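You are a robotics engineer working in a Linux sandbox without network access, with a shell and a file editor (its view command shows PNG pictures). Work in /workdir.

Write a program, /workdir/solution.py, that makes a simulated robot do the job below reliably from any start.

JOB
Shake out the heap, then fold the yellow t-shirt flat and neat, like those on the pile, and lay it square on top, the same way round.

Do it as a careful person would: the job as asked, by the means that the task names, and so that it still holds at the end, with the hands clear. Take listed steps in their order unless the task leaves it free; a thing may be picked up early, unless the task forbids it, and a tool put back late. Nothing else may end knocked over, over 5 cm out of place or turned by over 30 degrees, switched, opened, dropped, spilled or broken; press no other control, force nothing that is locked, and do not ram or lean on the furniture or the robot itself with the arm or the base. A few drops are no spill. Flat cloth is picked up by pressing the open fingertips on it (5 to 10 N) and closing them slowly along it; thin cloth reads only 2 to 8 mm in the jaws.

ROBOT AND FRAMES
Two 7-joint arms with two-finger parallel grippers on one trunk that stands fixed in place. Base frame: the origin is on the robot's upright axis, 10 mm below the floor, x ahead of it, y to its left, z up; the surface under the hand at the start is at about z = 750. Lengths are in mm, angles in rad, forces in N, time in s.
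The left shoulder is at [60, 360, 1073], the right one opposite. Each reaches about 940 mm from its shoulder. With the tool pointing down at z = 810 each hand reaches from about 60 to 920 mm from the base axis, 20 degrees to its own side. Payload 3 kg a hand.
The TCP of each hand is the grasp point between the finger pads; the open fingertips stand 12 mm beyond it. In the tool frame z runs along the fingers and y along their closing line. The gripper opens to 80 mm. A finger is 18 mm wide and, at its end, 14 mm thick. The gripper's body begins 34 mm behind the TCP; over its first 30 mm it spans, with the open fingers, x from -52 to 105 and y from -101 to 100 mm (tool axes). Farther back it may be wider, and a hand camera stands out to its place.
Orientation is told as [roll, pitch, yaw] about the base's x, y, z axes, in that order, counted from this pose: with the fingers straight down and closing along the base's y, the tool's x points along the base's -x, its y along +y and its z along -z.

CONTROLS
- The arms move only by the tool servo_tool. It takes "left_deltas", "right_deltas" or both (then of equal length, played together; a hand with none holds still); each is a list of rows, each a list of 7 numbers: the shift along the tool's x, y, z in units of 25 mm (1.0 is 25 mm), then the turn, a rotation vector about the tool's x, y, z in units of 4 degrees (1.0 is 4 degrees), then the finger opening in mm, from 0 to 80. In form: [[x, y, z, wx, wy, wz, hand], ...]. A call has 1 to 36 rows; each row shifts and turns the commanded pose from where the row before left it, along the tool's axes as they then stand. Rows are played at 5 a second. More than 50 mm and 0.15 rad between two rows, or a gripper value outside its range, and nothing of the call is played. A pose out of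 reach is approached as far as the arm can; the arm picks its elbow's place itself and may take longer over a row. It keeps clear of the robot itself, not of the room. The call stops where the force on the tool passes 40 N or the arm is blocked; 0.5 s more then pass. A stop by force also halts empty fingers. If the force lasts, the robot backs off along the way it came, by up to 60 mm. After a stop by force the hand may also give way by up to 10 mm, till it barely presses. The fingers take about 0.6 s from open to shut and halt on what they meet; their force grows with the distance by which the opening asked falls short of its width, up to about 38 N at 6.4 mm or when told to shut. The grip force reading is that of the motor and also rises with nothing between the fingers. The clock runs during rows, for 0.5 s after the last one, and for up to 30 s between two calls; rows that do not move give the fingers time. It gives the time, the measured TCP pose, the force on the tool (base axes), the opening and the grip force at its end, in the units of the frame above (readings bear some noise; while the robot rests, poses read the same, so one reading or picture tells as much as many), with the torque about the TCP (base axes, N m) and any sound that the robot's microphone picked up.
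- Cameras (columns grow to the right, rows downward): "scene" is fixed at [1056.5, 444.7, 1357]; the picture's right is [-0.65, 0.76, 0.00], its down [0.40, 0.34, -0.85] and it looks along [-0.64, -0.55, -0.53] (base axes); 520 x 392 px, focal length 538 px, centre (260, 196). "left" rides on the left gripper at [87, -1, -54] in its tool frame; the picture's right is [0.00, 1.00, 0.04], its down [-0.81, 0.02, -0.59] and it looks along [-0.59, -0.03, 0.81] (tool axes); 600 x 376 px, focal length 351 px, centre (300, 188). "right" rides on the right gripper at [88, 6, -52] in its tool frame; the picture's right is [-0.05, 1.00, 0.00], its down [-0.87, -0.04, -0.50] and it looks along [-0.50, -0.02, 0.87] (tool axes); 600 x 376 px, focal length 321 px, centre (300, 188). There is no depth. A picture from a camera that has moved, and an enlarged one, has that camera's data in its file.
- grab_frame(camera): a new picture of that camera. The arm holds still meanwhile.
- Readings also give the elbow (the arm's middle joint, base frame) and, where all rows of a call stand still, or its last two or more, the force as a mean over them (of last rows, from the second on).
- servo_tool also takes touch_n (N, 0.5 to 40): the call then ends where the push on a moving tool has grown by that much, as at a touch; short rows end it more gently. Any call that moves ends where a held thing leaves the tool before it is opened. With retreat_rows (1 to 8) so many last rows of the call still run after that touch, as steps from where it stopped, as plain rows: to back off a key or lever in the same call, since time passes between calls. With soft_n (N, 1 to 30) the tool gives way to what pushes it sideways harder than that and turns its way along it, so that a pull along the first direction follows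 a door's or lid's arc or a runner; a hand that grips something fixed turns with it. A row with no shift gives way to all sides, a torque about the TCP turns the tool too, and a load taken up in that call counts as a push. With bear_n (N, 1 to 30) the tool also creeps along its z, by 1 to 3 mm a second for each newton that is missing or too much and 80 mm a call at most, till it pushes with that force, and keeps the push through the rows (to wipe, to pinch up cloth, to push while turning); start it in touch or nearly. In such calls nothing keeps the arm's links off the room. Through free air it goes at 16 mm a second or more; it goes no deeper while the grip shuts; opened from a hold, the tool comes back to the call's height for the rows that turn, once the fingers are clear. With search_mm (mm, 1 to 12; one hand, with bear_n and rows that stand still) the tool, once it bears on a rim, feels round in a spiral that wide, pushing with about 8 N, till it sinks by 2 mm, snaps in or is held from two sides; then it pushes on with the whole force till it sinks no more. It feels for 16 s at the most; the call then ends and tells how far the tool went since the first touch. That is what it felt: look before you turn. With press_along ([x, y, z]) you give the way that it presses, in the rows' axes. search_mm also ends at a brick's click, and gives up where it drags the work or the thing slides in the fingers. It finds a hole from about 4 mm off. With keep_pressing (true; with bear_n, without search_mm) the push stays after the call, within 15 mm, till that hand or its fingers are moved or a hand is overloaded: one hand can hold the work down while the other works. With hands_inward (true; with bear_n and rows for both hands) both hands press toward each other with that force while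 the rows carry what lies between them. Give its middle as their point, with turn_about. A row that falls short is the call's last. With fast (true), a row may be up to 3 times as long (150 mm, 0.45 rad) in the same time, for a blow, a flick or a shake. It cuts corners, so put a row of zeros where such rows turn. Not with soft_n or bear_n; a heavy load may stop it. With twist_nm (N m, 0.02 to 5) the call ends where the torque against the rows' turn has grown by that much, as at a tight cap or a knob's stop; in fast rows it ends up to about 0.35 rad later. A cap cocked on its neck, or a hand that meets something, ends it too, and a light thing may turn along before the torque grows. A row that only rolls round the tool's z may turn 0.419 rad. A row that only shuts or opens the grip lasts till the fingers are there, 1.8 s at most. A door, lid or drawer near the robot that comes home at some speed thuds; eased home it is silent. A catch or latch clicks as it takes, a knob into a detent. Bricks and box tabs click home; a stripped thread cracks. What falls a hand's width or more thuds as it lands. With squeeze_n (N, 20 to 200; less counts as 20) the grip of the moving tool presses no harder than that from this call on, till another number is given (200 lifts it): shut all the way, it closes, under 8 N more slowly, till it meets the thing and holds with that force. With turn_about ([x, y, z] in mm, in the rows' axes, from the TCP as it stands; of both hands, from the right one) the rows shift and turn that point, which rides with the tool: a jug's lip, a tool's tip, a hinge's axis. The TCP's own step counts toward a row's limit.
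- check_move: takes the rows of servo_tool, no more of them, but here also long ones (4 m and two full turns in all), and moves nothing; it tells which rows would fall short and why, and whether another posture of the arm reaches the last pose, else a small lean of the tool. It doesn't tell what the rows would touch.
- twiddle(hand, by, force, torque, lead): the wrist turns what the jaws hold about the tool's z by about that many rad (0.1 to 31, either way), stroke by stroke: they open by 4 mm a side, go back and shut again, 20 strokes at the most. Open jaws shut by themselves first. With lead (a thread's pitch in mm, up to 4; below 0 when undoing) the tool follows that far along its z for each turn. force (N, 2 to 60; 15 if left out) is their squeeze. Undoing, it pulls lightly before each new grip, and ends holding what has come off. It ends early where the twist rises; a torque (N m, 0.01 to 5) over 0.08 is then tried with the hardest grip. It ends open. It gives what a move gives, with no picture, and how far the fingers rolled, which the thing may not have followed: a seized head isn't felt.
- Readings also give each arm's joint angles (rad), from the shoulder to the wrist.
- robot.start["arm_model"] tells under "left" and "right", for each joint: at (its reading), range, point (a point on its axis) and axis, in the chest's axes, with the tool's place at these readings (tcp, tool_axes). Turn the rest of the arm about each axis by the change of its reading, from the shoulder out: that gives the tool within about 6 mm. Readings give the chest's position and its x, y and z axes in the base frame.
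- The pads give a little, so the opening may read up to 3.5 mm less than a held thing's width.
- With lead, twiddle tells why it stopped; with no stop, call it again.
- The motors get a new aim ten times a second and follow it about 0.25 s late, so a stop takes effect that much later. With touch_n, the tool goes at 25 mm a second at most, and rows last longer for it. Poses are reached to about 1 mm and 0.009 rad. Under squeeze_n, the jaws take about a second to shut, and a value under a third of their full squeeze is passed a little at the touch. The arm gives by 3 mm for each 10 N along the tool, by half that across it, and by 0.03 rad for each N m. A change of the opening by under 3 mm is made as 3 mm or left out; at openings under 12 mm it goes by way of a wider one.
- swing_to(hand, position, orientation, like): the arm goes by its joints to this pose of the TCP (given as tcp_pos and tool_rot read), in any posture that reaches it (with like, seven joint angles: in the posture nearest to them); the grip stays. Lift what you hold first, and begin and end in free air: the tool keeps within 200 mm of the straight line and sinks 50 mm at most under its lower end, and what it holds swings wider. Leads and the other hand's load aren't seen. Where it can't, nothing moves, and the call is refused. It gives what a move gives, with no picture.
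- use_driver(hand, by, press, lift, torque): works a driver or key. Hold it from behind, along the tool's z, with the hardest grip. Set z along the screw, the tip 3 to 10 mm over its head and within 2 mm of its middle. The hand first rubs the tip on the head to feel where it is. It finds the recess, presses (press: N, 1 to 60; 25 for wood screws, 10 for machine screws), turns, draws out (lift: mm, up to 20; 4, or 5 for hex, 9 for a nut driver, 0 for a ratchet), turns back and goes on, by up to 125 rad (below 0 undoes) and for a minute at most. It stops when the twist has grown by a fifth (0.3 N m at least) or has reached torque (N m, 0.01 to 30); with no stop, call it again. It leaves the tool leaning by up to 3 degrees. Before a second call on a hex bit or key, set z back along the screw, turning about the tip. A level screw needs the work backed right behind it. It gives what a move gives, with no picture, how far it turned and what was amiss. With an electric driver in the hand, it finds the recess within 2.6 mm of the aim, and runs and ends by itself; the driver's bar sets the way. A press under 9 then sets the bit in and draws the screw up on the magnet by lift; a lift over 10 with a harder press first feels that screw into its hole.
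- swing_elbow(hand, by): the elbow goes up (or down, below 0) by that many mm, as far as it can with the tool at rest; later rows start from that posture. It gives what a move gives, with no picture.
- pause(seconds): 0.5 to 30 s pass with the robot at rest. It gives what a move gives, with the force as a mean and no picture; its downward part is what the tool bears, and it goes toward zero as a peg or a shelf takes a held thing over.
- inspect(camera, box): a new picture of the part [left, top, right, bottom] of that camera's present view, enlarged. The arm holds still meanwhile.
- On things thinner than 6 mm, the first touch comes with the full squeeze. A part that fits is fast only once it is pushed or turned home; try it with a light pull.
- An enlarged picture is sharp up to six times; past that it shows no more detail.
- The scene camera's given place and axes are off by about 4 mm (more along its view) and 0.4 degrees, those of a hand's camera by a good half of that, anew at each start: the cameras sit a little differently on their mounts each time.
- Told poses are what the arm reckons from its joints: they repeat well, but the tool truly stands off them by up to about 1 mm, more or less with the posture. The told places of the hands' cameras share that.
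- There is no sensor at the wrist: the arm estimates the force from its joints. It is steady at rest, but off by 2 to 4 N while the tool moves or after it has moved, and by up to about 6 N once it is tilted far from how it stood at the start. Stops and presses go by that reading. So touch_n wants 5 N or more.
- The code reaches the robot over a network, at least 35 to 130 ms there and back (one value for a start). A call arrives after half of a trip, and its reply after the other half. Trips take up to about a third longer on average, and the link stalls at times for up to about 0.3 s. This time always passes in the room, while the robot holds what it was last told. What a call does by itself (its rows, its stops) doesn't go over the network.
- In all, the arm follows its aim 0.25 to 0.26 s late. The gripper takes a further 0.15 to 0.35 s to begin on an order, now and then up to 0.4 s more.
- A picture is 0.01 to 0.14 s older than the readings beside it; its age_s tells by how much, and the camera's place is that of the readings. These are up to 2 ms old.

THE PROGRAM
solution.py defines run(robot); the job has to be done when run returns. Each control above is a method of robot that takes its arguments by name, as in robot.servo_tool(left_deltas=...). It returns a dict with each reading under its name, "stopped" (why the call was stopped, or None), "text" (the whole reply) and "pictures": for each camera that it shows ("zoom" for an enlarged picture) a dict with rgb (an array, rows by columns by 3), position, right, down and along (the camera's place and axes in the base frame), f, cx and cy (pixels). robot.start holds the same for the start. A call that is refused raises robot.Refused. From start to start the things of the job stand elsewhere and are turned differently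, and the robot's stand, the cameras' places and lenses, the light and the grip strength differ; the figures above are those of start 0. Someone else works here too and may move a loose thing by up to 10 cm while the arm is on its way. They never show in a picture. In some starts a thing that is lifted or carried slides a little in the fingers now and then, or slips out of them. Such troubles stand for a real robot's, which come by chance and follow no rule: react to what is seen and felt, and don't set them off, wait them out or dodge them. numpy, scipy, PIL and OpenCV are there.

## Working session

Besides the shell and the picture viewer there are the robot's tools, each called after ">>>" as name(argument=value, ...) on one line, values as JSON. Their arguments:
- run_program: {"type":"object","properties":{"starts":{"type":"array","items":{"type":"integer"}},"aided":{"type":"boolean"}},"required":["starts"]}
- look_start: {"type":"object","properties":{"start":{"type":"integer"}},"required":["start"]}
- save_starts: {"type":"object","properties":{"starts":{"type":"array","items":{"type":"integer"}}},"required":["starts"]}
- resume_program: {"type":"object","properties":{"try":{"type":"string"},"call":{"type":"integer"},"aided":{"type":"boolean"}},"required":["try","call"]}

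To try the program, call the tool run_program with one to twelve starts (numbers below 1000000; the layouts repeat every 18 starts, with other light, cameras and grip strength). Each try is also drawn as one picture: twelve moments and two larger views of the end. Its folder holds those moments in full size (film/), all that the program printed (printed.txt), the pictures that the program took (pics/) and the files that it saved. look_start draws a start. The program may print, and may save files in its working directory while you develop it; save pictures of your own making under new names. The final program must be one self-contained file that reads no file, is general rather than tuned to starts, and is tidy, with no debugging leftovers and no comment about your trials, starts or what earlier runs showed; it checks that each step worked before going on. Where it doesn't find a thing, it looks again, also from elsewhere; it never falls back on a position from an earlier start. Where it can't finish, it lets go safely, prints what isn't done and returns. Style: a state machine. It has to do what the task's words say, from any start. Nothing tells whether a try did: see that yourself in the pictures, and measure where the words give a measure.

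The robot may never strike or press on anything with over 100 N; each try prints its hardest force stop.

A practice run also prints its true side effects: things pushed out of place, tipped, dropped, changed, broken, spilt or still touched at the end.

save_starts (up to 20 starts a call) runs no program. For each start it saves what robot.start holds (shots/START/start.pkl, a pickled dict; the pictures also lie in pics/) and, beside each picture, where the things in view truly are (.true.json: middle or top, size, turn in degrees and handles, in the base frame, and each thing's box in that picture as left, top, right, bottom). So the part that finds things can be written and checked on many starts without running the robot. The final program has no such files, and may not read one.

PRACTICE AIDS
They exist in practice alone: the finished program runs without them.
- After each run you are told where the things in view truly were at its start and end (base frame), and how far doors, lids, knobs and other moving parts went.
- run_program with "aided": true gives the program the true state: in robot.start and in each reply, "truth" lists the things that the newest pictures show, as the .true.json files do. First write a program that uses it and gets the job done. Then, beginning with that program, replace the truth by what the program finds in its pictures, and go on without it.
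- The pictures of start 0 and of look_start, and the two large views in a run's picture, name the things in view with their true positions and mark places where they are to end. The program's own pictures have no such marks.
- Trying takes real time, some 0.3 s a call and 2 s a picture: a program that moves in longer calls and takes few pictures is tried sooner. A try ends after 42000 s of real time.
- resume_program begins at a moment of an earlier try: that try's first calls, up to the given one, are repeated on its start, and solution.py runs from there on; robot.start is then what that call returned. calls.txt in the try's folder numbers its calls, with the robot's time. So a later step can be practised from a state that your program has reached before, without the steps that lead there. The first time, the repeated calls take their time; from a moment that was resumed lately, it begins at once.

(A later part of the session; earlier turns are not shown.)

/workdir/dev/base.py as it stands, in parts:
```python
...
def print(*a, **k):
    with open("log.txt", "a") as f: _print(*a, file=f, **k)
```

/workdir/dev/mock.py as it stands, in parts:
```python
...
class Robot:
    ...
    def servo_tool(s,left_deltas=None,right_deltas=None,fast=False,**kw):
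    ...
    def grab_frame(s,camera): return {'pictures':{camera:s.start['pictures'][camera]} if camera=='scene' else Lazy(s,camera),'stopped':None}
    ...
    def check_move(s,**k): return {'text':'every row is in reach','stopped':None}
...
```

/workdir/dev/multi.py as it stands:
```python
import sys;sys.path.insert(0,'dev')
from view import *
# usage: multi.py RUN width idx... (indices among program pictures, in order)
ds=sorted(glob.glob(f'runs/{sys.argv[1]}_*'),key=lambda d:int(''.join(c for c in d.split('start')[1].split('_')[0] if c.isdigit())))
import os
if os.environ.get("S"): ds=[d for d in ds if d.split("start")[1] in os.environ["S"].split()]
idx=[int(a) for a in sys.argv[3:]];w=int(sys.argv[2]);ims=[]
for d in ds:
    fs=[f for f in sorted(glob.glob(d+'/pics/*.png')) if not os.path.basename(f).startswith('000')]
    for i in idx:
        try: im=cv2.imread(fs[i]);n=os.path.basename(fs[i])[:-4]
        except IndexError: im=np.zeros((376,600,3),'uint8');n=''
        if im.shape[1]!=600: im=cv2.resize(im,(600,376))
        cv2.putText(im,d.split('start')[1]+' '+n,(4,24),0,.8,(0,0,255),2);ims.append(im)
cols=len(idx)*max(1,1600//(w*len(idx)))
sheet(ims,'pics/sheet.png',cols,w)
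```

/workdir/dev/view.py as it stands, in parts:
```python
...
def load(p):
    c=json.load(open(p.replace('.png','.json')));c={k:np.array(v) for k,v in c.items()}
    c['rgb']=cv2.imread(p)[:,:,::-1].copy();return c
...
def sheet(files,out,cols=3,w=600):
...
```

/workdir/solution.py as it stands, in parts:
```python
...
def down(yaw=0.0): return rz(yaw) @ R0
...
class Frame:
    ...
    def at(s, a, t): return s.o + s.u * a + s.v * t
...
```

View /workdir/pics/sheet.png

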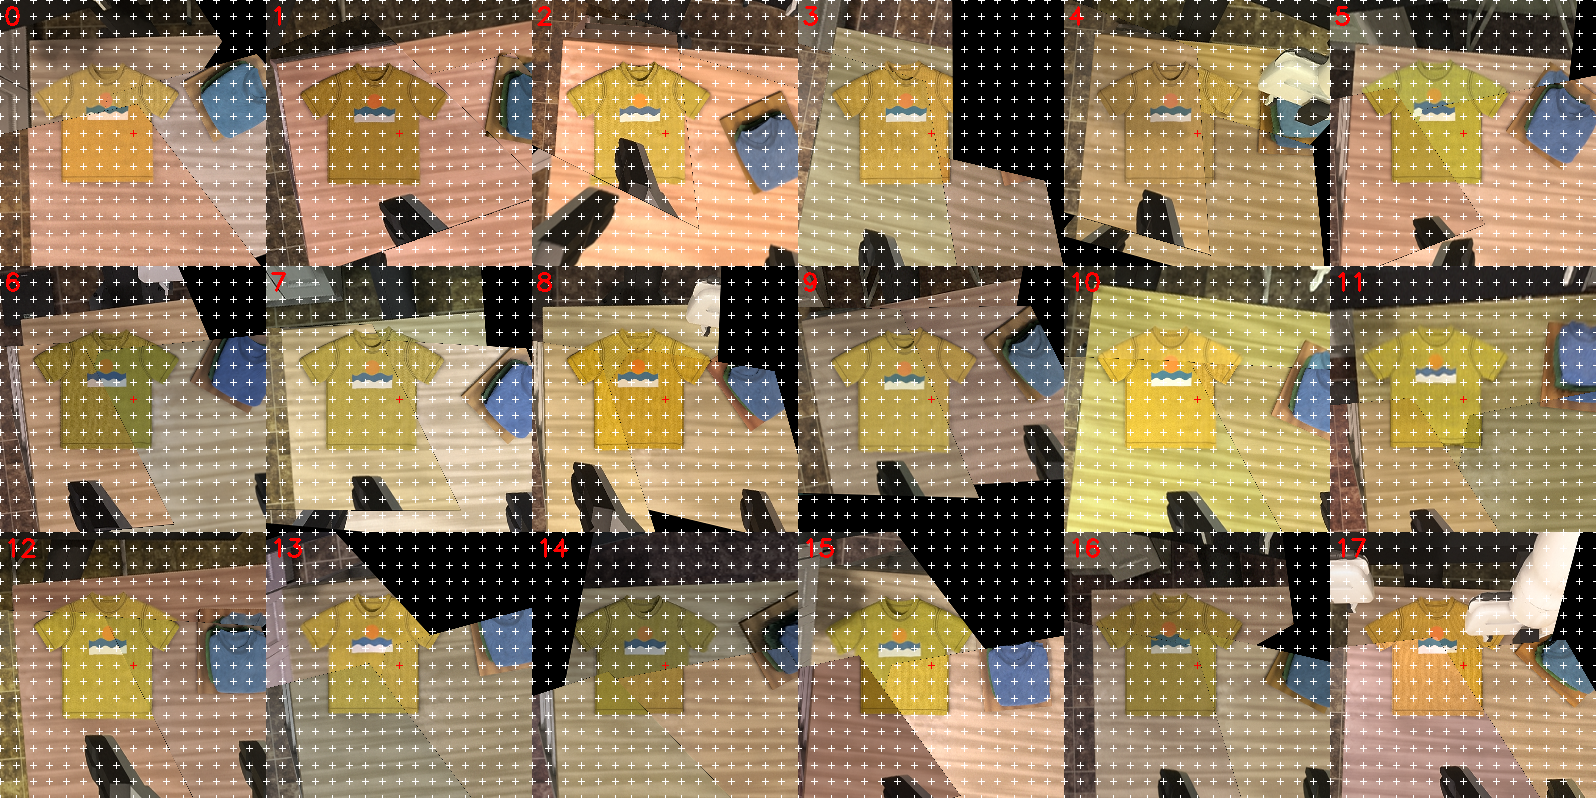

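```bash
cd /workdir; cat > dev/sep.py <<'E'
import sys;sys.path.insert(0,'dev')
from view import *
H=[(0,0),(-12,47),(22,112),(81,214),(153,171),(140,134),(343,134)]
OUT=np.array(H+[(s,-t) for s,t in H[:0:-1]],float)
res=[]
for d in glob.glob('shots/*'):
    s=int(d.split('/')[1]);th={}
    for c in ('scene','left','right'):
        for t in json.load(open(f'shots/{s}/pics/000_{c}.true.json'))['things']: th[t['name']]=t
    y=th['yellow t-shirt'];oc=np.array(y['own_corners']);o=np.array(y['neck'][:2]);u=(oc[0]+oc[1])[:2]/2-o;u/=np.linalg.norm(u);v=np.array([-u[1],u[0]])
    for cam in('left','right'):
        c=load(f'shots/{s}/pics/000_{cam}.png')
        Q=np.c_[o+OUT[:,:1]*u+OUT[:,1:]*v,np.full(len(OUT),y['centre'][2])]-c['position']
        px=np.c_[c['cx']+c['f']*(Q@c['right'])/(Q@c['along']),c['cy']+c['f']*(Q@c['down'])/(Q@c['along'])]
        m=np.zeros((376,600),'uint8');cv2.fillPoly(m,[px.round().astype('int32')],1)
        din=cv2.distanceTransform(m,2,3);do=cv2.distanceTransform(1-m,2,3)
        A=(din>5)&(din<25);B=(do>6)&(do<20);A[260:]=0;B[260:]=0
        if A.sum()<300: continue
        L=np.log(cv2.GaussianBlur(c['rgb'].astype('f'),(0,0),1.3)+8)
        f=np.stack([(L[...,0]+L[...,1])/2-L[...,2],L[...,0]-L[...,1]],-1)
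        a,b=f[A],f[B];mad=lambda x:1.48*np.median(abs(x-np.median(x,0)),0)
        dp=(np.median(a,0)-np.median(b,0))/(mad(a)+mad(b))
        res.append((dp[0],s,cam,np.median(a,0),mad(a),np.median(b,0),mad(b),f[...,0],c['rgb']))
res.sort(key=lambda r:r[0]);np.set_printoptions(precision=2,suppress=True)
for r in res[:10]+res[-2:]: print('%.1f'%r[0],*r[1:7])
print('shirt y range',min(r[3][0] for r in res),max(r[3][0] for r in res),'table',min(r[5][0] for r in res),max(r[5][0] for r in res))
ims=[]
for r in res[:8]:
    g=np.clip((r[7]-r[5][0])/(r[3][0]-r[5][0])*128+64,0,255).astype('uint8');ims+=[r[8][:,:,::-1].copy(),cv2.merge([g]*3)]
sheet(ims,'pics/sheet.png',4,360)
E
python3 dev/sep.py; grep -E "^\[(4[4-9]|5[0-3])\]|SHORT" runs/008_start11/log.txt | cut -c1-150
```

```text
2.3 4 left [0.65 0.21] [0.03 0.01] [0.45 0.17] [0.06 0.02]
2.5 4 right [0.68 0.23] [0.02 0.01] [0.46 0.19] [0.07 0.02]
3.1 47 left [0.84 0.16] [0.04 0.  ] [0.54 0.2 ] [0.05 0.01]
3.3 47 right [0.95 0.2 ] [0.03 0.  ] [0.66 0.25] [0.06 0.01]
3.7 123456 left [0.87 0.23] [0.05 0.01] [0.5  0.13] [0.05 0.01]
3.8 18 left [0.62 0.2 ] [0.03 0.  ] [0.31 0.13] [0.05 0.01]
4.0 10 right [1.12 0.17] [0.07 0.01] [0.59 0.06] [0.06 0.01]
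4.3 70003 right [0.79 0.29] [0.04 0.01] [0.45 0.18] [0.04 0.01]
4.5 70003 left [0.63 0.19] [0.04 0.01] [0.32 0.09] [0.03 0.01]
4.5 18 right [0.91 0.21] [0.05 0.01] [0.48 0.12] [0.04 0.01]
15.6 9 right [0.8  0.15] [0.02 0.01] [0.25 0.14] [0.01 0.01]
16.1 137 right [0.98 0.2 ] [0.03 0.  ] [0.27 0.13] [0.01 0.01]
shirt y range 0.6191242 1.4619637 table 0.1320939 0.6592169
   SHORT left 234.5 (row 1: the arm would meet the other arm; short by 39.0 mm and 0.0 rad)
   SHORT right 237.6 (row 1: the arm would meet the other arm; short by 39.0 mm and 0.0 rad)
   SHORT right 315.5 ow 1: the arm would meet the other arm; short by 62.0 mm and 0.122 rad)
   SHORT left 356.2 ow 1: the arm would meet the other arm; short by 62.0 mm and 0.122 rad)
   SHORT left 298.0  0.098, 0.644, 0.532]
   SHORT right 221.4  0.098, 0.644, 0.532]
   SHORT left 201.1 1.471, 2.412, -2.573, -0.557, 1.527]
   SHORT right 118.3 1.471, 2.412, -2.573, -0.557, 1.527]
   SHORT right 97.8 f reach, approached as far as the arm can: row 1 (row 1: joint 5, 6 at its end (1 is at the shoulder); short by 19.0 mm and 0.122 
[44] down rows 3 t=93.6 real 2.8 stop=None | l [398.0, -1.4, 765.9] F[1.0, 0.1, -0.1] o55.6 g0.0
[45] pinch rows 5 t=96.1 real 18.7 stop=None | l [399.3, -1.3, 758.1] F[0.9, -0.9, 8.8] o2.4 g40.2
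[46] lift rows 9 t=97.1 real 8.1 stop=None | l [410.2, -0.9, 786.5] F[0.0, -0.6, -0.8] o2.4 g40.9
[47] shot left t=None real 1.3
[48] peek rows 3 t=98.5 real 9.0 stop=None | r [430.2, -284.8, 913.5] F[0.5, 2.3, -0.2] o35.4 g0.0
   SHORT right 89.1 , approached as far as the arm can: row 2 (row 2: joint 1, 6 at its end (1 is at the shoulder); short by 40.0 mm and 0.209 rad)
[49] shot right t=None real 1.5
[50] place rows 23 t=103.1 real 35.7 stop=None | l [485.5, 418.4, 886.0] F[0.8, 0.8, -0.7] o2.4 g41.1
[51] shot left t=None real 1.9
[52] release rows 5 t=105.1 real 20.1 stop=None | l [431.2, 427.3, 950.3] F[0.1, -1.1, -0.8] o44.6 g0.2
[53] look rows 7 t=107.9 real 4.5 stop=None | l [543.1, 409.0, 1000.1] F[1.7, -0.5, 0.0] o79.7 g0.0
```

View /workdir/pics/sheet.png

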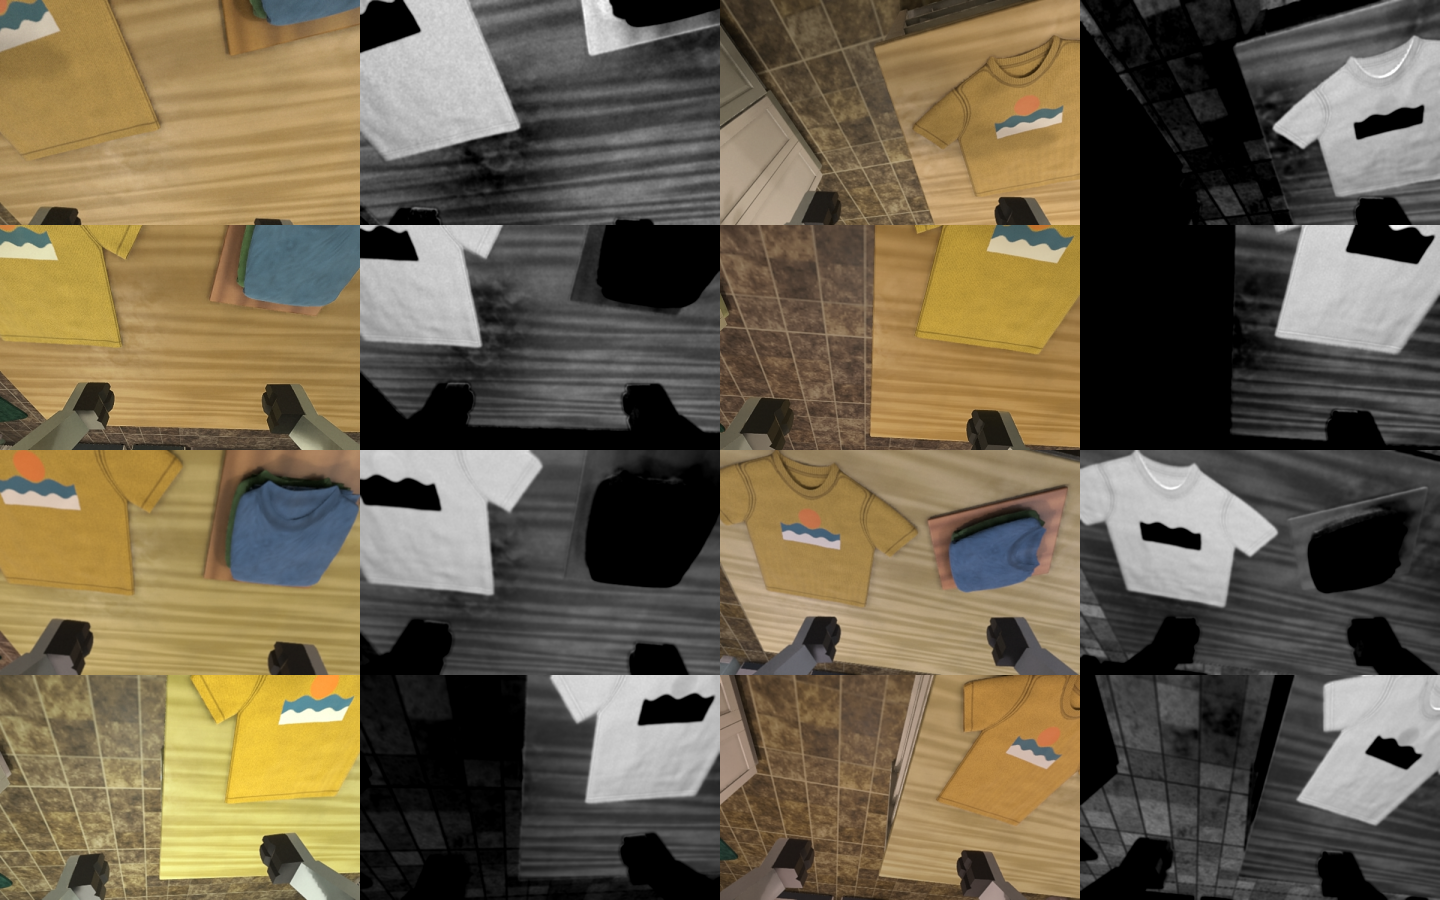

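```bash
mkdir -p /workdir/src; cd /workdir; cat > src/a_head.py <<'E'
"""Shake out a t-shirt, fold it like those on the pile and lay it on top.

The shirt is lifted by its shoulders, shaken and spread face down. Both sides are
folded in, the collar end is folded over onto the hem, and one hand carries the
packet to the pile. Both hand cameras check the cloth after every step.

Lengths are in mm. A hand's pose is [x, y, z, yaw, lean x, lean y], where the lean
is the horizontal way in which the wrist tips, times the angle.
"""
import cv2
import numpy as np
from scipy import ndimage, optimize
from scipy.spatial.transform import Rotation

HANDS = ("left", "right")
SIDE = {"left": 1, "right": -1}
TOOL_DOWN = np.diag([-1.0, 1.0, -1.0])
FINGERTIP = 12.0
rad = np.radians


class Trouble(Exception):
    """A step did not go as planned."""


def unit(v):
    return np.asarray(v, float) / np.linalg.norm(v)


def heading(angle):
    return np.array([np.cos(angle), np.sin(angle)])


def angle_of(v):
    return float(np.arctan2(v[1], v[0]))


def wrap(angle, about=0.0, period=2 * np.pi):
    return (angle - about + period / 2) % period - period / 2 + about


def pose(xy, z, yaw, lean=(0.0, 0.0)):
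    return np.array([xy[0], xy[1], z, yaw, lean[0], lean[1]], float)


def shifted(p, xy=(0.0, 0.0), z=0.0):
    return p + pose(xy, z, 0.0)


def at_height(p, z):
    return shifted(p, z=z - p[2])


def tool_axes(p):
    tip = Rotation.from_rotvec([-p[5], p[4], 0.0]) * Rotation.from_rotvec([0.0, 0.0, p[3]])
    return tip.as_matrix() @ TOOL_DOWN


def pose_from_axes(hand, position, axes):
    up = -axes[:, 2]
    lean = up[:2] * np.arccos(np.clip(up[2], -1, 1)) / max(np.linalg.norm(up[:2]), 1e-9)
    twist = Rotation.from_rotvec([lean[1], -lean[0], 0.0]).as_matrix() @ axes @ TOOL_DOWN
    return pose(position, position[2], wrap(angle_of(twist[:, 0]), -SIDE[hand] * rad(130)), lean)

E
cat > src/b_arms.py <<'E'

class Arms:
    """Moves the hands through poses in the base frame and checks that they arrive."""

    HOME_JOINTS = [0.0, -0.1, 0.0, 2.3, 0.0, 0.9, -1.6]

    def __init__(self, robot):
        self.robot = robot
        self.readings = robot.start
        self.jaws = {hand: min(80.0, robot.start[hand + "_opening"]) for hand in HANDS}
        self.mounts = {}
        for hand in HANDS:
            picture = robot.start["pictures"].get(hand) or self.picture(hand)
            axes = tool_axes(self.pose(hand))
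            self.mounts[hand] = (axes.T @ (picture["position"] - self.pose(hand)[:3]),
                                 axes.T @ np.array([picture[k] for k in ("right", "down", "along")]).T)

    def pose(self, hand):
        axes = Rotation.from_euler("xyz", self.readings[hand + "_tool_rot"]).as_matrix() @ TOOL_DOWN
        return pose_from_axes(hand, self.readings[hand + "_tcp_pos"], axes)

    def opening(self, hand):
        return self.readings[hand + "_opening"]

    def holds(self, hand):
        return self.jaws[hand] == 0 and self.opening(hand) > 0.5

    def picture(self, hand):
        return self.robot.grab_frame(camera=hand)["pictures"][hand]

    def camera_pose(self, hand, eye, target, yaw):
        """The pose that puts the hand's camera at eye, looking at target."""
        along = unit(np.subtract(target, eye))
        right = np.array([-np.sin(yaw), np.cos(yaw), 0.0])
        right = unit(right - along * (right @ along))
        offset, mount = self.mounts[hand]
        axes = np.array([right, np.cross(along, right), along]).T @ mount.T
        return pose_from_axes(hand, eye - axes @ offset, axes)

    def rows(self, routes, step, turn):
        """Cut the hands' routes, lists of poses of equal length, into servo rows."""
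        here = {hand: self.pose(hand) for hand in routes}
        rows = {hand: [] for hand in routes}
        for goals in zip(*routes.values()):
            legs = {hand: goal - here[hand] for hand, goal in zip(routes, goals)}
            count = int(np.ceil(max(max(np.linalg.norm(leg[:3]) / step, np.linalg.norm(leg[3:]) / turn, 1)
                                    for leg in legs.values())))
            for hand, leg in legs.items():
                for _ in range(count):
                    axes, there = tool_axes(here[hand]), here[hand] + leg / count
                    spin = Rotation.from_matrix(axes.T @ tool_axes(there)).as_rotvec()
                    row = np.r_[axes.T @ leg[:3] / count / 25, spin / rad(4), self.jaws[hand]]
                    rows[hand].append(row.tolist())
                    here[hand] = there
        return rows

    def play(self, rows, **options):
        self.readings = self.robot.servo_tool(**{hand + "_deltas": r for hand, r in rows.items()}, **options)
        return self.readings["stopped"]

    def follow(self, routes, step=40.0, jaws=None):
        """Go along the routes at up to step mm a row."""
        if jaws is not None:
            self.jaws.update({hand: float(jaws) for hand in routes})
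        fast = step > 48
        rows = self.rows(routes, step, 0.28 if fast else 0.12)
        for first in range(0, len(next(iter(rows.values()))), 36):
            stopped = self.play({hand: r[first:first + 36] for hand, r in rows.items()}, fast=fast)
            if stopped:
                raise Trouble(stopped)
        for hand, route in routes.items():
            miss = route[-1] - self.pose(hand)
            if np.linalg.norm(miss[:3]) > 12 or np.linalg.norm(miss[3:]) > 0.15:
                raise Trouble(f"the {hand} hand fell short by {np.linalg.norm(miss[:3]):.0f} mm")

    def go(self, goals, step=80.0, jaws=None):
        self.follow({hand: [goal] for hand, goal in goals.items()}, step, jaws)

    def can_follow(self, routes):
        rows = self.rows(routes, 150.0, 0.5)
        reply = self.robot.check_move(**{hand + "_deltas": r[:36] for hand, r in rows.items()})
        return "every row is in reach" in reply["text"]

    def part(self, low):
        """Draw both hands straight out to their own sides, no lower than low."""
        goals = {}
        for hand in HANDS:
            goal = self.pose(hand)
            goal[1] = SIDE[hand] * max(SIDE[hand] * goal[1], 220)
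            goals[hand] = at_height(goal, max(goal[2], low))
        self.go(goals)

    def enter(self, goals, jaws):
        """Bring the hands to their goals from their own sides, already turned."""
        routes = {}
        for hand, goal in goals.items():
            beside = shifted(goal, z=70)
            beside[1] = SIDE[hand] * max(SIDE[hand] * goal[1], 200)
            routes[hand] = [beside, goal]
        self.follow(routes, 80.0, jaws)

E
cat > dev/dbg.py <<'E'

import time as _time, pickle as _pickle
_print = print
def print(*a, **k):
    with open("log.txt", "a") as f: _print(*a, file=f, **k)
class Spy:
    def __init__(s, robot):
        s.r = robot; s.start = robot.start; s.Refused = robot.Refused; s.n = 0; s.truth = {}; s.t0 = _time.time(); s.see(robot.start); s.state = robot.start
        global SPY; SPY = s
    def see(s, rep):
        for t in rep.get("truth", []): s.truth[t["name"]] = t
    def __getattr__(s, name):
        def call(**kw):
            import sys
            f = sys._getframe(1); names = []
            while f and f.f_code.co_name != "run": names.append(f.f_code.co_name); f = f.f_back
            tag = "/".join(n for n in names[::-1] if n not in ("play", "follow", "go", "picture", "<dictcomp>", "<listcomp>", "work"))
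            t = _time.time(); rep = getattr(s.r, name)(**kw); s.n += 1; s.see(rep)
            notes = [l for l in rep.get("text", "").split("\n") if not l.startswith(("time_s", "left_", "right_", "chest", "left joints", "right joints", "pictures"))]
            line = f"[{s.n}] {tag} {name if name != 'servo_tool' else ''} t={rep.get('time_s')} r{_time.time()-t:.0f}"
            if "left_tcp_pos" in rep:
                s.state = rep
                for h in HANDS:
                    if h + "_deltas" in kw or kw.get("hand") == h:
                        line += f" | {h[0]} {np.round(rep[h+'_tcp_pos']).astype(int).tolist()} Fz{rep[h+'_force'][2]:.0f} o{rep[h+'_opening']} g{rep[h+'_grip_force']:.0f} q" + ",".join("%.1f" % q for q in rep[h + '_joint angles'])
            if name == "grab_frame":
                p = dict(rep["pictures"][kw["camera"]]); p["truth"] = dict(s.truth); p["tag"] = tag
                p["readings"] = {k: v for k, v in s.state.items() if k.startswith(("left_", "right_"))}
                p["rgb"] = cv2.imencode(".png", p["rgb"])[1]
                _pickle.dump(p, open(f"p{s.n:03d}_{kw['camera']}.pkl", "wb")); notes = []
            print(line, ("NOTE " + " ".join(notes)[:420]) if notes else "")
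            return rep
        return call
E
cat > dev/e4.py <<'E'
def run(robot):
    robot = Spy(robot); A = Arms(robot); T = robot.truth
    y = T["yellow t-shirt"]; zt = y["centre"][2] - 2; c = np.array(y["centre"][:2])
    def tr(name, f):
        try: f()
        except Trouble as e: print("TROUBLE", name, e); _print("TROUBLE", name, str(e)[:80]); raise
    def survey(c):
        A.part(zt + 170)
        A.go({h: A.camera_pose(h, np.r_[c + [0, SIDE[h] * 140], zt + 450], np.r_[c + [-25, SIDE[h] * 20], zt], np.pi) for h in HANDS}, jaws=80)
    try:
        tr("survey", lambda: survey(np.array([600, 20.])))
        A.picture("left"); A.picture("right")
        pc = np.array(T["folded blue t-shirt"]["centre"][:2]) if "folded blue t-shirt" in T else np.array([550, 400])
        tr("pile", lambda: A.go({"left": A.camera_pose("left", np.r_[pc, zt + 340], np.r_[pc - [15, 0], zt], np.pi)}))
        A.picture("left")
        pa = rad(T["linen board"]["yaw"] + 90); pd = heading(pa)
        oc = np.array(y["own_corners"]); o = np.array(y["neck"][:2]); u = unit((oc[0] + oc[1])[:2] / 2 - o); a = angle_of(u); v = heading(a + np.pi / 2)
        hem = o + u * max(-45, (450 - o[0]) / u[0]); at = lambda s, t: hem + u * (343 - s) + v * t
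        z0 = zt + 30
        print("== flip")
        G = lambda s, z, ln=0: {h: pose(at(s, SIDE[h] * 130), z0 + z, a - SIDE[h] * np.pi / 2, u * rad(ln)) for h in HANDS}
        tr("f1", lambda: A.enter({h: pose(o + u * 40 + v * SIDE[h] * 130, z0 + 20, a - SIDE[h] * np.pi / 2) for h in HANDS}, 40))
        for g in [G(200, 400), G(380, 320), G(20, 15)]: tr("f2", lambda: A.go(g))
        print(A.can_follow({h: [g] for h, g in G(20, 15, 25).items()}))
        for sg in (1, -1):
            print("== side", sg)
            tr("survey", lambda: survey(at(165, 0)))
            far, near = HANDS[::sg]
            S = lambda t1, t2, z, dy, s1=110: {far: pose(at(s1, sg * t1), z0 + z, a - sg * rad(180 - dy)), near: pose(at(328, sg * t2), z0 + z * .4 + 10, a + sg * np.pi, -u * rad(22))}
            tr("s1", lambda: A.enter(S(190, 130, 30, 31), 34))
            tr("s2", lambda: A.go(S(90, 100, 90, 0)))
            tr("s3", lambda: A.go(S(-45, 10, 30, -31)))
            print("margin", [A.can_follow({h: [g] for h, g in S(-45, 10, 30, -31, s1).items()}) for s1 in (130, 150, 170)])
        print("== half")
        tr("survey", lambda: survey(at(165, 0)))
        Hf = lambda s, z, ln, l2=0: {h: pose(at(s, SIDE[h] * 62), z0 + z, a - SIDE[h] * np.pi / 2, SIDE[h] * v * rad(ln) - u * rad(l2)) for h in HANDS}
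        tr("h1", lambda: A.enter(Hf(10, 20, 24), 38))
        print("margin", [A.can_follow({h: [g] for h, g in Hf(10, 20, l).items()}) for l in (20, 16, 12)])
        tr("h2", lambda: A.go(Hf(160, 120, 22), 40))
        tr("h3", lambda: A.go(Hf(350, 40, 16), 40))
        print("margin", [A.can_follow({h: [g] for h, g in Hf(350, 40, l).items()}) for l in (12, 8, 4)])
        tr("survey", lambda: survey(at(250, 0)))
        print("== carry")
        A.go({"right": pose((480, -380), 1020, rad(90))})
        tr("c1", lambda: A.go({"left": pose(at(320, 0), z0 + 20, a - np.pi / 2, -u * rad(8))}))
        tr("c2", lambda: A.go({"left": pose(at(240, 0), z0 + 220, a - np.pi / 2)}, 40))
        for ln in (35, 25, 15, 0):
            route = [pose(pc - pd * 75, z0 + 220, pa - rad(270))] + [pose(pc - pd * (80 - 130 * np.sin(k)), z0 + 60 + 120 * np.cos(k), pa - rad(270), pd * rad(ln) * k / 1.57) for k in (.3, .7, 1.1, 1.57)]
            route.append(shifted(route[-1], pd * 50, 30))
            if A.can_follow({"left": route}): break
        _print("lean", ln)
        tr("c3", lambda: A.follow({"left": route}))
    except Trouble: pass
E
cat src/a_head.py src/b_arms.py dev/dbg.py dev/e4.py > solution.py; python3 dev/mock.py 11 0; rm -f log.txt p0*.pkl
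```

```text
11 ok 46.0; 0 ok 45.6; 
```

>>> run_program(starts=[0,1,2,3,4,6,8,9,10,14,15,17], aided=true)

```text
start 0: the program ran to its end; ended at 67 s after 48 calls; force stops 0; side effects: none; picture: runs/009_start0/film.png
truly, at the start (base frame, mm): yellow t-shirt middle [601.0, 2.0, 752.0], its own corners (two of the hem, then the upper outer ends) [[742.0, -176.0, 752.0], [812.0, 84.0, 754.0], [571.0, 226.0, 753.0], [462.0, -177.0, 753.0]], the middle of its top edge [446.0, 44.0, 752.0], 100% lying open; folded blue t-shirt middle [628.0, 384.0, 787.0]; folded green t-shirt middle [621.0, 388.0, 767.0]; linen board middle [622.0, 388.0, 754.0], turned 13.0 degrees
truly, at the end (base frame, mm): yellow t-shirt middle [601.0, 2.0, 752.0], its own corners (two of the hem, then the upper outer ends) [[742.0, -176.0, 752.0], [812.0, 84.0, 754.0], [571.0, 226.0, 753.0], [462.0, -177.0, 753.0]], the middle of its top edge [446.0, 44.0, 752.0], 100% lying open; folded blue t-shirt middle [628.0, 384.0, 787.0]; folded green t-shirt middle [621.0, 388.0, 767.0]; linen board middle [622.0, 388.0, 754.0], turned 13.0 degrees
lean 0

start 1: the program ran to its end; ended at 47 s after 30 calls; force stops 0; side effects: none; picture: runs/009_start1/film.png
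truly, at the start (base frame, mm): yellow t-shirt middle [677.0, 28.0, 736.0], its own corners (two of the hem, then the upper outer ends) [[817.0, -150.0, 736.0], [888.0, 110.0, 738.0], [647.0, 253.0, 737.0], [537.0, -151.0, 737.0]], the middle of its top edge [522.0, 70.0, 735.0], 100% lying open; folded blue t-shirt middle [748.0, 481.0, 770.0]; folded green t-shirt middle [740.0, 477.0, 751.0]; linen board middle [741.0, 478.0, 738.0], turned 64.0 degrees
truly, at the end (base frame, mm): yellow t-shirt middle [677.0, 28.0, 736.0], its own corners (two of the hem, then the upper outer ends) [[817.0, -150.0, 736.0], [888.0, 110.0, 738.0], [647.0, 253.0, 737.0], [537.0, -151.0, 737.0]], the middle of its top edge [522.0, 70.0, 735.0], 100% lying open; folded green t-shirt middle [740.0, 477.0, 751.0]; folded blue t-shirt middle [748.0, 481.0, 770.0]; linen board middle [741.0, 478.0, 738.0], turned 64.0 degrees
TROUBLE h1 the left hand fell short by 28 mm

start 2: the program ran to its end; ended at 17 s after 10 calls; force stops 0; side effects: none; picture: runs/009_start2/film.png
truly, at the start (base frame, mm): yellow t-shirt middle [678.0, 6.0, 750.0], its own corners (two of the hem, then the upper outer ends) [[892.0, -68.0, 750.0], [811.0, 189.0, 752.0], [531.0, 179.0, 751.0], [657.0, -219.0, 751.0]], the middle of its top edge [524.0, -42.0, 749.0], 100% lying open; folded blue t-shirt middle [619.0, 399.0, 784.0]; folded green t-shirt middle [619.0, 390.0, 765.0]; linen board middle [619.0, 391.0, 752.0], turned 132.0 degrees
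truly, at the end (base frame, mm): yellow t-shirt middle [678.0, 6.0, 750.0], its own corners (two of the hem, then the upper outer ends) [[892.0, -68.0, 750.0], [811.0, 189.0, 752.0], [531.0, 179.0, 751.0], [657.0, -219.0, 751.0]], the middle of its top edge [524.0, -42.0, 749.0], 100% lying open; folded green t-shirt middle [619.0, 390.0, 765.0]; linen board middle [619.0, 391.0, 752.0], turned 132.0 degrees; folded blue t-shirt middle [619.0, 399.0, 784.0]
TROUBLE f2 the right hand fell short by 16 mm

start 3: the program ran to its end; ended at 48 s after 30 calls; force stops 0; side effects: none; picture: runs/009_start3/film.png
truly, at the start (base frame, mm): yellow t-shirt middle [556.0, 27.0, 734.0], its own corners (two of the hem, then the upper outer ends) [[769.0, -51.0, 734.0], [692.0, 207.0, 736.0], [413.0, 203.0, 735.0], [531.0, -198.0, 735.0]], the middle of its top edge [402.0, -19.0, 733.0], 100% lying open; linen board middle [503.0, 395.0, 736.0], turned 119.0 degrees
truly, at the end (base frame, mm): yellow t-shirt middle [556.0, 27.0, 734.0], its own corners (two of the hem, then the upper outer ends) [[769.0, -51.0, 734.0], [692.0, 207.0, 736.0], [413.0, 203.0, 735.0], [531.0, -198.0, 735.0]], the middle of its top edge [402.0, -19.0, 733.0], 100% lying open; folded green t-shirt middle [504.0, 394.0, 749.0]; linen board middle [503.0, 395.0, 736.0], turned 119.0 degrees; folded blue t-shirt middle [505.0, 402.0, 768.0]
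TROUBLE h1 the right hand fell short by 29 mm

start 4: the program ran to its end; ended at 67 s after 45 calls; force stops 0; side effects: none; picture: runs/009_start4/film.png
truly, at the start (base frame, mm): yellow t-shirt middle [632.0, 6.0, 739.0], its own corners (two of the hem, then the upper outer ends) [[850.0, -57.0, 739.0], [756.0, 196.0, 741.0], [477.0, 172.0, 740.0], [622.0, -220.0, 740.0]], the middle of its top edge [481.0, -49.0, 738.0], 100% lying open; folded blue t-shirt middle [488.0, 354.0, 773.0]; folded green t-shirt middle [485.0, 346.0, 754.0]; linen board middle [485.0, 347.0, 741.0], turned 108.0 degrees
truly, at the end (base frame, mm): yellow t-shirt middle [632.0, 6.0, 739.0], its own corners (two of the hem, then the upper outer ends) [[850.0, -57.0, 739.0], [756.0, 196.0, 741.0], [477.0, 172.0, 740.0], [622.0, -220.0, 740.0]], the middle of its top edge [481.0, -49.0, 738.0], 100% lying open; folded blue t-shirt middle [488.0, 354.0, 773.0]; folded green t-shirt middle [485.0, 346.0, 754.0]; linen board middle [485.0, 347.0, 741.0], turned 108.0 degrees
lean 35

start 6: the program ran to its end; ended at 66 s after 45 calls; force stops 0; side effects: none; picture: runs/009_start6/film.png
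truly, at the start (base frame, mm): yellow t-shirt middle [688.0, 3.0, 752.0], its own corners (two of the hem, then the upper outer ends) [[861.0, -142.0, 752.0], [877.0, 126.0, 755.0], [612.0, 217.0, 753.0], [588.0, -201.0, 753.0]], the middle of its top edge [527.0, 12.0, 752.0], 100% lying open; folded blue t-shirt middle [646.0, 403.0, 787.0]; folded green t-shirt middle [638.0, 400.0, 767.0]; linen board middle [639.0, 401.0, 754.0], turned 58.0 degrees
truly, at the end (base frame, mm): yellow t-shirt middle [688.0, 3.0, 752.0], its own corners (two of the hem, then the upper outer ends) [[861.0, -142.0, 752.0], [877.0, 126.0, 755.0], [612.0, 217.0, 753.0], [588.0, -201.0, 753.0]], the middle of its top edge [527.0, 12.0, 752.0], 100% lying open; folded blue t-shirt middle [646.0, 403.0, 787.0]; folded green t-shirt middle [638.0, 400.0, 767.0]; linen board middle [639.0, 401.0, 754.0], turned 58.0 degrees
lean 35

start 8: the program ran to its end; ended at 63 s after 45 calls; force stops 0; side effects: none; picture: runs/009_start8/film.png
truly, at the start (base frame, mm): yellow t-shirt middle [662.0, 51.0, 750.0], its own corners (two of the hem, then the upper outer ends) [[864.0, -52.0, 749.0], [820.0, 213.0, 752.0], [543.0, 241.0, 755.0], [611.0, -170.0, 751.0]], the middle of its top edge [504.0, 24.0, 749.0], 100% lying open; folded blue t-shirt middle [582.0, 400.0, 784.0]; folded green t-shirt middle [583.0, 391.0, 765.0]; linen board middle [582.0, 392.0, 751.0], turned 134.0 degrees
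truly, at the end (base frame, mm): yellow t-shirt middle [662.0, 51.0, 750.0], its own corners (two of the hem, then the upper outer ends) [[864.0, -52.0, 749.0], [820.0, 213.0, 752.0], [543.0, 241.0, 755.0], [611.0, -170.0, 751.0]], the middle of its top edge [504.0, 24.0, 749.0], 100% lying open; folded blue t-shirt middle [582.0, 400.0, 784.0]; folded green t-shirt middle [583.0, 391.0, 765.0]; linen board middle [582.0, 392.0, 751.0], turned 134.0 degrees
lean 35

start 9: the program ran to its end; ended at 66 s after 45 calls; force stops 0; side effects: none; picture: runs/009_start9/film.png
truly, at the start (base frame, mm): yellow t-shirt middle [660.0, 36.0, 737.0], its own corners (two of the hem, then the upper outer ends) [[841.0, -101.0, 737.0], [844.0, 168.0, 739.0], [575.0, 246.0, 738.0], [570.0, -172.0, 738.0]], the middle of its top edge [499.0, 38.0, 737.0], 100% lying open; folded blue t-shirt middle [565.0, 433.0, 772.0]; folded green t-shirt middle [564.0, 424.0, 752.0]; linen board middle [563.0, 425.0, 739.0], turned 126.0 degrees
truly, at the end (base frame, mm): yellow t-shirt middle [660.0, 36.0, 737.0], its own corners (two of the hem, then the upper outer ends) [[841.0, -101.0, 737.0], [844.0, 168.0, 739.0], [575.0, 246.0, 738.0], [570.0, -172.0, 738.0]], the middle of its top edge [499.0, 38.0, 737.0], 100% lying open; folded blue t-shirt middle [565.0, 433.0, 772.0]; folded green t-shirt middle [564.0, 424.0, 752.0]; linen board middle [563.0, 425.0, 739.0], turned 126.0 degrees
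lean 35

start 10: the program ran to its end; ended at 63 s after 45 calls; force stops 0; side effects: none; picture: runs/009_start10/film.png
truly, at the start (base frame, mm): yellow t-shirt middle [596.0, 22.0, 738.0], its own corners (two of the hem, then the upper outer ends) [[774.0, -118.0, 737.0], [782.0, 151.0, 740.0], [515.0, 234.0, 738.0], [502.0, -184.0, 739.0]], the middle of its top edge [435.0, 27.0, 737.0], 100% lying open; folded blue t-shirt middle [632.0, 469.0, 772.0]; folded green t-shirt middle [625.0, 465.0, 753.0]; linen board middle [625.0, 466.0, 739.0], turned 64.0 degrees
truly, at the end (base frame, mm): yellow t-shirt middle [596.0, 22.0, 738.0], its own corners (two of the hem, then the upper outer ends) [[774.0, -118.0, 737.0], [782.0, 151.0, 740.0], [515.0, 234.0, 738.0], [502.0, -184.0, 739.0]], the middle of its top edge [435.0, 27.0, 737.0], 100% lying open; folded blue t-shirt middle [632.0, 469.0, 772.0]; folded green t-shirt middle [625.0, 465.0, 753.0]; linen board middle [625.0, 466.0, 739.0], turned 64.0 degrees
lean 35

start 14: the program ran to its end; ended at 70 s after 45 calls; force stops 0; side effects: none; picture: runs/009_start14/film.png
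truly, at the start (base frame, mm): yellow t-shirt middle [508.0, 17.0, 744.0], its own corners (two of the hem, then the upper outer ends) [[651.0, -159.0, 743.0], [718.0, 102.0, 746.0], [475.0, 241.0, 744.0], [371.0, -164.0, 744.0]], the middle of its top edge [352.0, 57.0, 743.0], 100% lying open; folded blue t-shirt middle [580.0, 445.0, 778.0]; folded green t-shirt middle [576.0, 438.0, 759.0]; linen board middle [576.0, 439.0, 745.0], turned 105.0 degrees
truly, at the end (base frame, mm): yellow t-shirt middle [508.0, 17.0, 744.0], its own corners (two of the hem, then the upper outer ends) [[651.0, -159.0, 743.0], [718.0, 102.0, 746.0], [475.0, 241.0, 744.0], [371.0, -164.0, 744.0]], the middle of its top edge [352.0, 57.0, 743.0], 100% lying open; folded blue t-shirt middle [580.0, 445.0, 778.0]; folded green t-shirt middle [576.0, 438.0, 759.0]; linen board middle [576.0, 439.0, 745.0], turned 105.0 degrees
lean 35

start 15: the program ran to its end; ended at 66 s after 45 calls; force stops 0; side effects: none; picture: runs/009_start15/film.png
truly, at the start (base frame, mm): yellow t-shirt middle [531.0, 8.0, 741.0], its own corners (two of the hem, then the upper outer ends) [[691.0, -152.0, 741.0], [731.0, 114.0, 743.0], [475.0, 227.0, 742.0], [414.0, -186.0, 742.0]], the middle of its top edge [372.0, 31.0, 740.0], 100% lying open; folded blue t-shirt middle [630.0, 333.0, 775.0]; folded green t-shirt middle [624.0, 326.0, 756.0]; linen board middle [625.0, 327.0, 743.0], turned 87.0 degrees
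truly, at the end (base frame, mm): yellow t-shirt middle [531.0, 8.0, 741.0], its own corners (two of the hem, then the upper outer ends) [[691.0, -152.0, 741.0], [731.0, 114.0, 743.0], [475.0, 227.0, 742.0], [414.0, -186.0, 742.0]], the middle of its top edge [372.0, 31.0, 740.0], 100% lying open; folded blue t-shirt middle [630.0, 333.0, 775.0]; folded green t-shirt middle [624.0, 326.0, 756.0]; linen board middle [625.0, 327.0, 743.0], turned 87.0 degrees
lean 35

start 17: the program ran to its end; ended at 63 s after 45 calls; force stops 0; side effects: none; picture: runs/009_start17/film.png
truly, at the start (base frame, mm): yellow t-shirt middle [485.0, 33.0, 741.0], its own corners (two of the hem, then the upper outer ends) [[665.0, -104.0, 741.0], [669.0, 165.0, 743.0], [400.0, 244.0, 742.0], [394.0, -174.0, 742.0]], the middle of its top edge [324.0, 36.0, 740.0], 100% lying open; folded blue t-shirt middle [500.0, 427.0, 775.0]; folded green t-shirt middle [501.0, 418.0, 756.0]; linen board middle [500.0, 419.0, 743.0], turned 136.0 degrees
truly, at the end (base frame, mm): yellow t-shirt middle [485.0, 33.0, 741.0], its own corners (two of the hem, then the upper outer ends) [[665.0, -104.0, 741.0], [669.0, 165.0, 743.0], [400.0, 244.0, 742.0], [394.0, -174.0, 742.0]], the middle of its top edge [324.0, 36.0, 740.0], 100% lying open; folded blue t-shirt middle [500.0, 427.0, 775.0]; folded green t-shirt middle [501.0, 418.0, 756.0]; linen board middle [500.0, 419.0, 743.0], turned 136.0 degrees
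lean 35
```

```bash
cd /workdir; for s in 0 1 3 4 6 8 10 14 17; do echo $s $(grep -E "^margin|^True|^False" runs/009_start$s/log.txt); done;  grep -v "check_move\|grab_frame" runs/009_start0/log.txt | tail -12| cut -c1-230; grep check_move runs/009_start0/log.txt | tail -5 | cut -c1-330; for s in 4 17 8; do tail -1 runs/009_start$s/log.txt | cut -c1-200; done; python3 dev/multi.py 009 266 0 1 2
```

```text
0 False margin [True, True, False] margin [True, True, True] margin [True, True, True] margin [True, True, True]
1 False margin [True, True, True] margin [True, True, True]
3 False margin [True, True, True] margin [True, True, True]
4 False margin [True, True, True] margin [True, True, True] margin [False, True, False] margin [True, True, True]
6 False margin [True, True, True] margin [True, True, True] margin [True, True, True] margin [True, True, True]
8 False margin [True, True, True] margin [True, True, True] margin [False, False, False] margin [True, True, True]
10 False margin [True, True, True] margin [True, True, True] margin [True, True, True] margin [True, True, True]
14 False margin [True, True, False] margin [True, True, True] margin [True, True, True] margin [True, True, True]
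17 False margin [True, True, True] margin [True, True, True] margin [True, True, True] margin [True, True, True]
[30] tr/<lambda>/enter  t=45.6 r2 | l [787, 14, 800] Fz1 o37.8 g0 q0.1,1.4,0.7,0.8,-0.3,1.1,-1.5 | r [755, -106, 800] Fz-3 o38.2 g0 q0.2,0.9,0.2,1.5,0.4,0.6,-1.4 
margin [True, True, True]
[34] tr/<lambda>  t=48.2 r2 | l [645, 54, 900] Fz1 o37.8 g0 q-0.3,0.7,0.9,1.8,-0.2,0.7,-1.3 | r [610, -65, 900] Fz-0 o38.2 g0 q0.2,0.4,0.2,2.1,0.5,0.4,-1.3 
[35] tr/<lambda>  t=50.0 r2 | l [458, 106, 821] Fz0 o37.8 g0 q-0.5,0.5,0.9,2.5,-0.3,0.3,-1.2 | r [427, -16, 821] Fz1 o38.2 g0 q0.5,0.3,0.3,2.5,0.5,0.1,-1.1 
margin [True, True, True]
[39] tr/<lambda>/survey/part  t=52.2 r1 | l [458, 219, 920] Fz1 o37.8 g0 q-1.6,0.4,1.8,2.6,-0.2,0.6,-1.5 | r [428, -220, 920] Fz0 o38.2 g0 q0.1,-0.2,0.3,2.8,0.6,0.5,-1.5 
[40] tr/<lambda>/survey  t=54.3 r1 | l [497, 131, 1111] Fz2 o80.0 g0 q-1.9,0.6,2.4,2.6,-1.0,0.5,-1.9 | r [485, -97, 1118] Fz-1 o80.0 g0 q0.3,-0.4,0.2,2.5,0.1,0.5,-2.6 
== carry
[41]   t=56.9 r2 | r [480, -379, 1020] Fz-1 o80.0 g0 q-0.1,-0.3,0.1,2.6,0.0,0.9,-1.7 
[42] tr/<lambda>  t=59.5 r2 | l [473, 39, 800] Fz2 o80.0 g0 q-1.9,-0.5,2.6,2.4,0.6,0.3,-1.6 
[43] tr/<lambda>  t=62.0 r2 | l [549, 13, 999] Fz2 o80.0 g0 q-1.8,-0.3,2.3,2.0,0.3,1.0,-1.4 
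[48] tr/<lambda>  t=66.8 r3 | l [606, 482, 869] Fz1 o80.0 g0 q-2.6,-0.5,2.4,2.2,0.5,0.7,-3.5 
[38] can_follow check_move t=None r0 NOTE every row is in reach
[44] can_follow check_move t=None r0 NOTE left hand would fall short: row 6, 7, 8 (row 6: joint 1, 7 at its end (1 is at the shoulder); short by 10.0 mm and 0.035 rad; another posture of the arm reaches the last pose)
[45] can_follow check_move t=None r0 NOTE left hand would fall short: row 7, 8 (row 7: joint 1, 7 at its end (1 is at the shoulder); short by 39.0 mm and 0.105 rad; another posture of the arm reaches the last pose)
[46] can_follow check_move t=None r0 NOTE left hand would fall short: row 8 (row 8: joint 1, 7 at its end (1 is at the shoulder); short by 40.0 mm and 0.017 rad; another posture of the arm reaches the last pose)
[47] can_follow check_move t=None r0 NOTE every row is in reach
[45] tr/<lambda>  t=66.9 r4 | l [392, 322, 855] Fz-0 o79.7 g0 q-0.6,-0.1,0.7,2.8,-2.4,0.2,1.2 
[45] tr/<lambda>  t=63.1 r4 | l [432, 356, 860] Fz1 o80.1 g0 q-1.4,-0.5,1.9,2.9,0.7,-0.2,-0.9 
[45] tr/<lambda>  t=62.7 r4 | l [508, 330, 869] Fz-4 o79.9 g0 q-0.0,0.1,0.1,2.6,-1.5,0.5,0.7 
```

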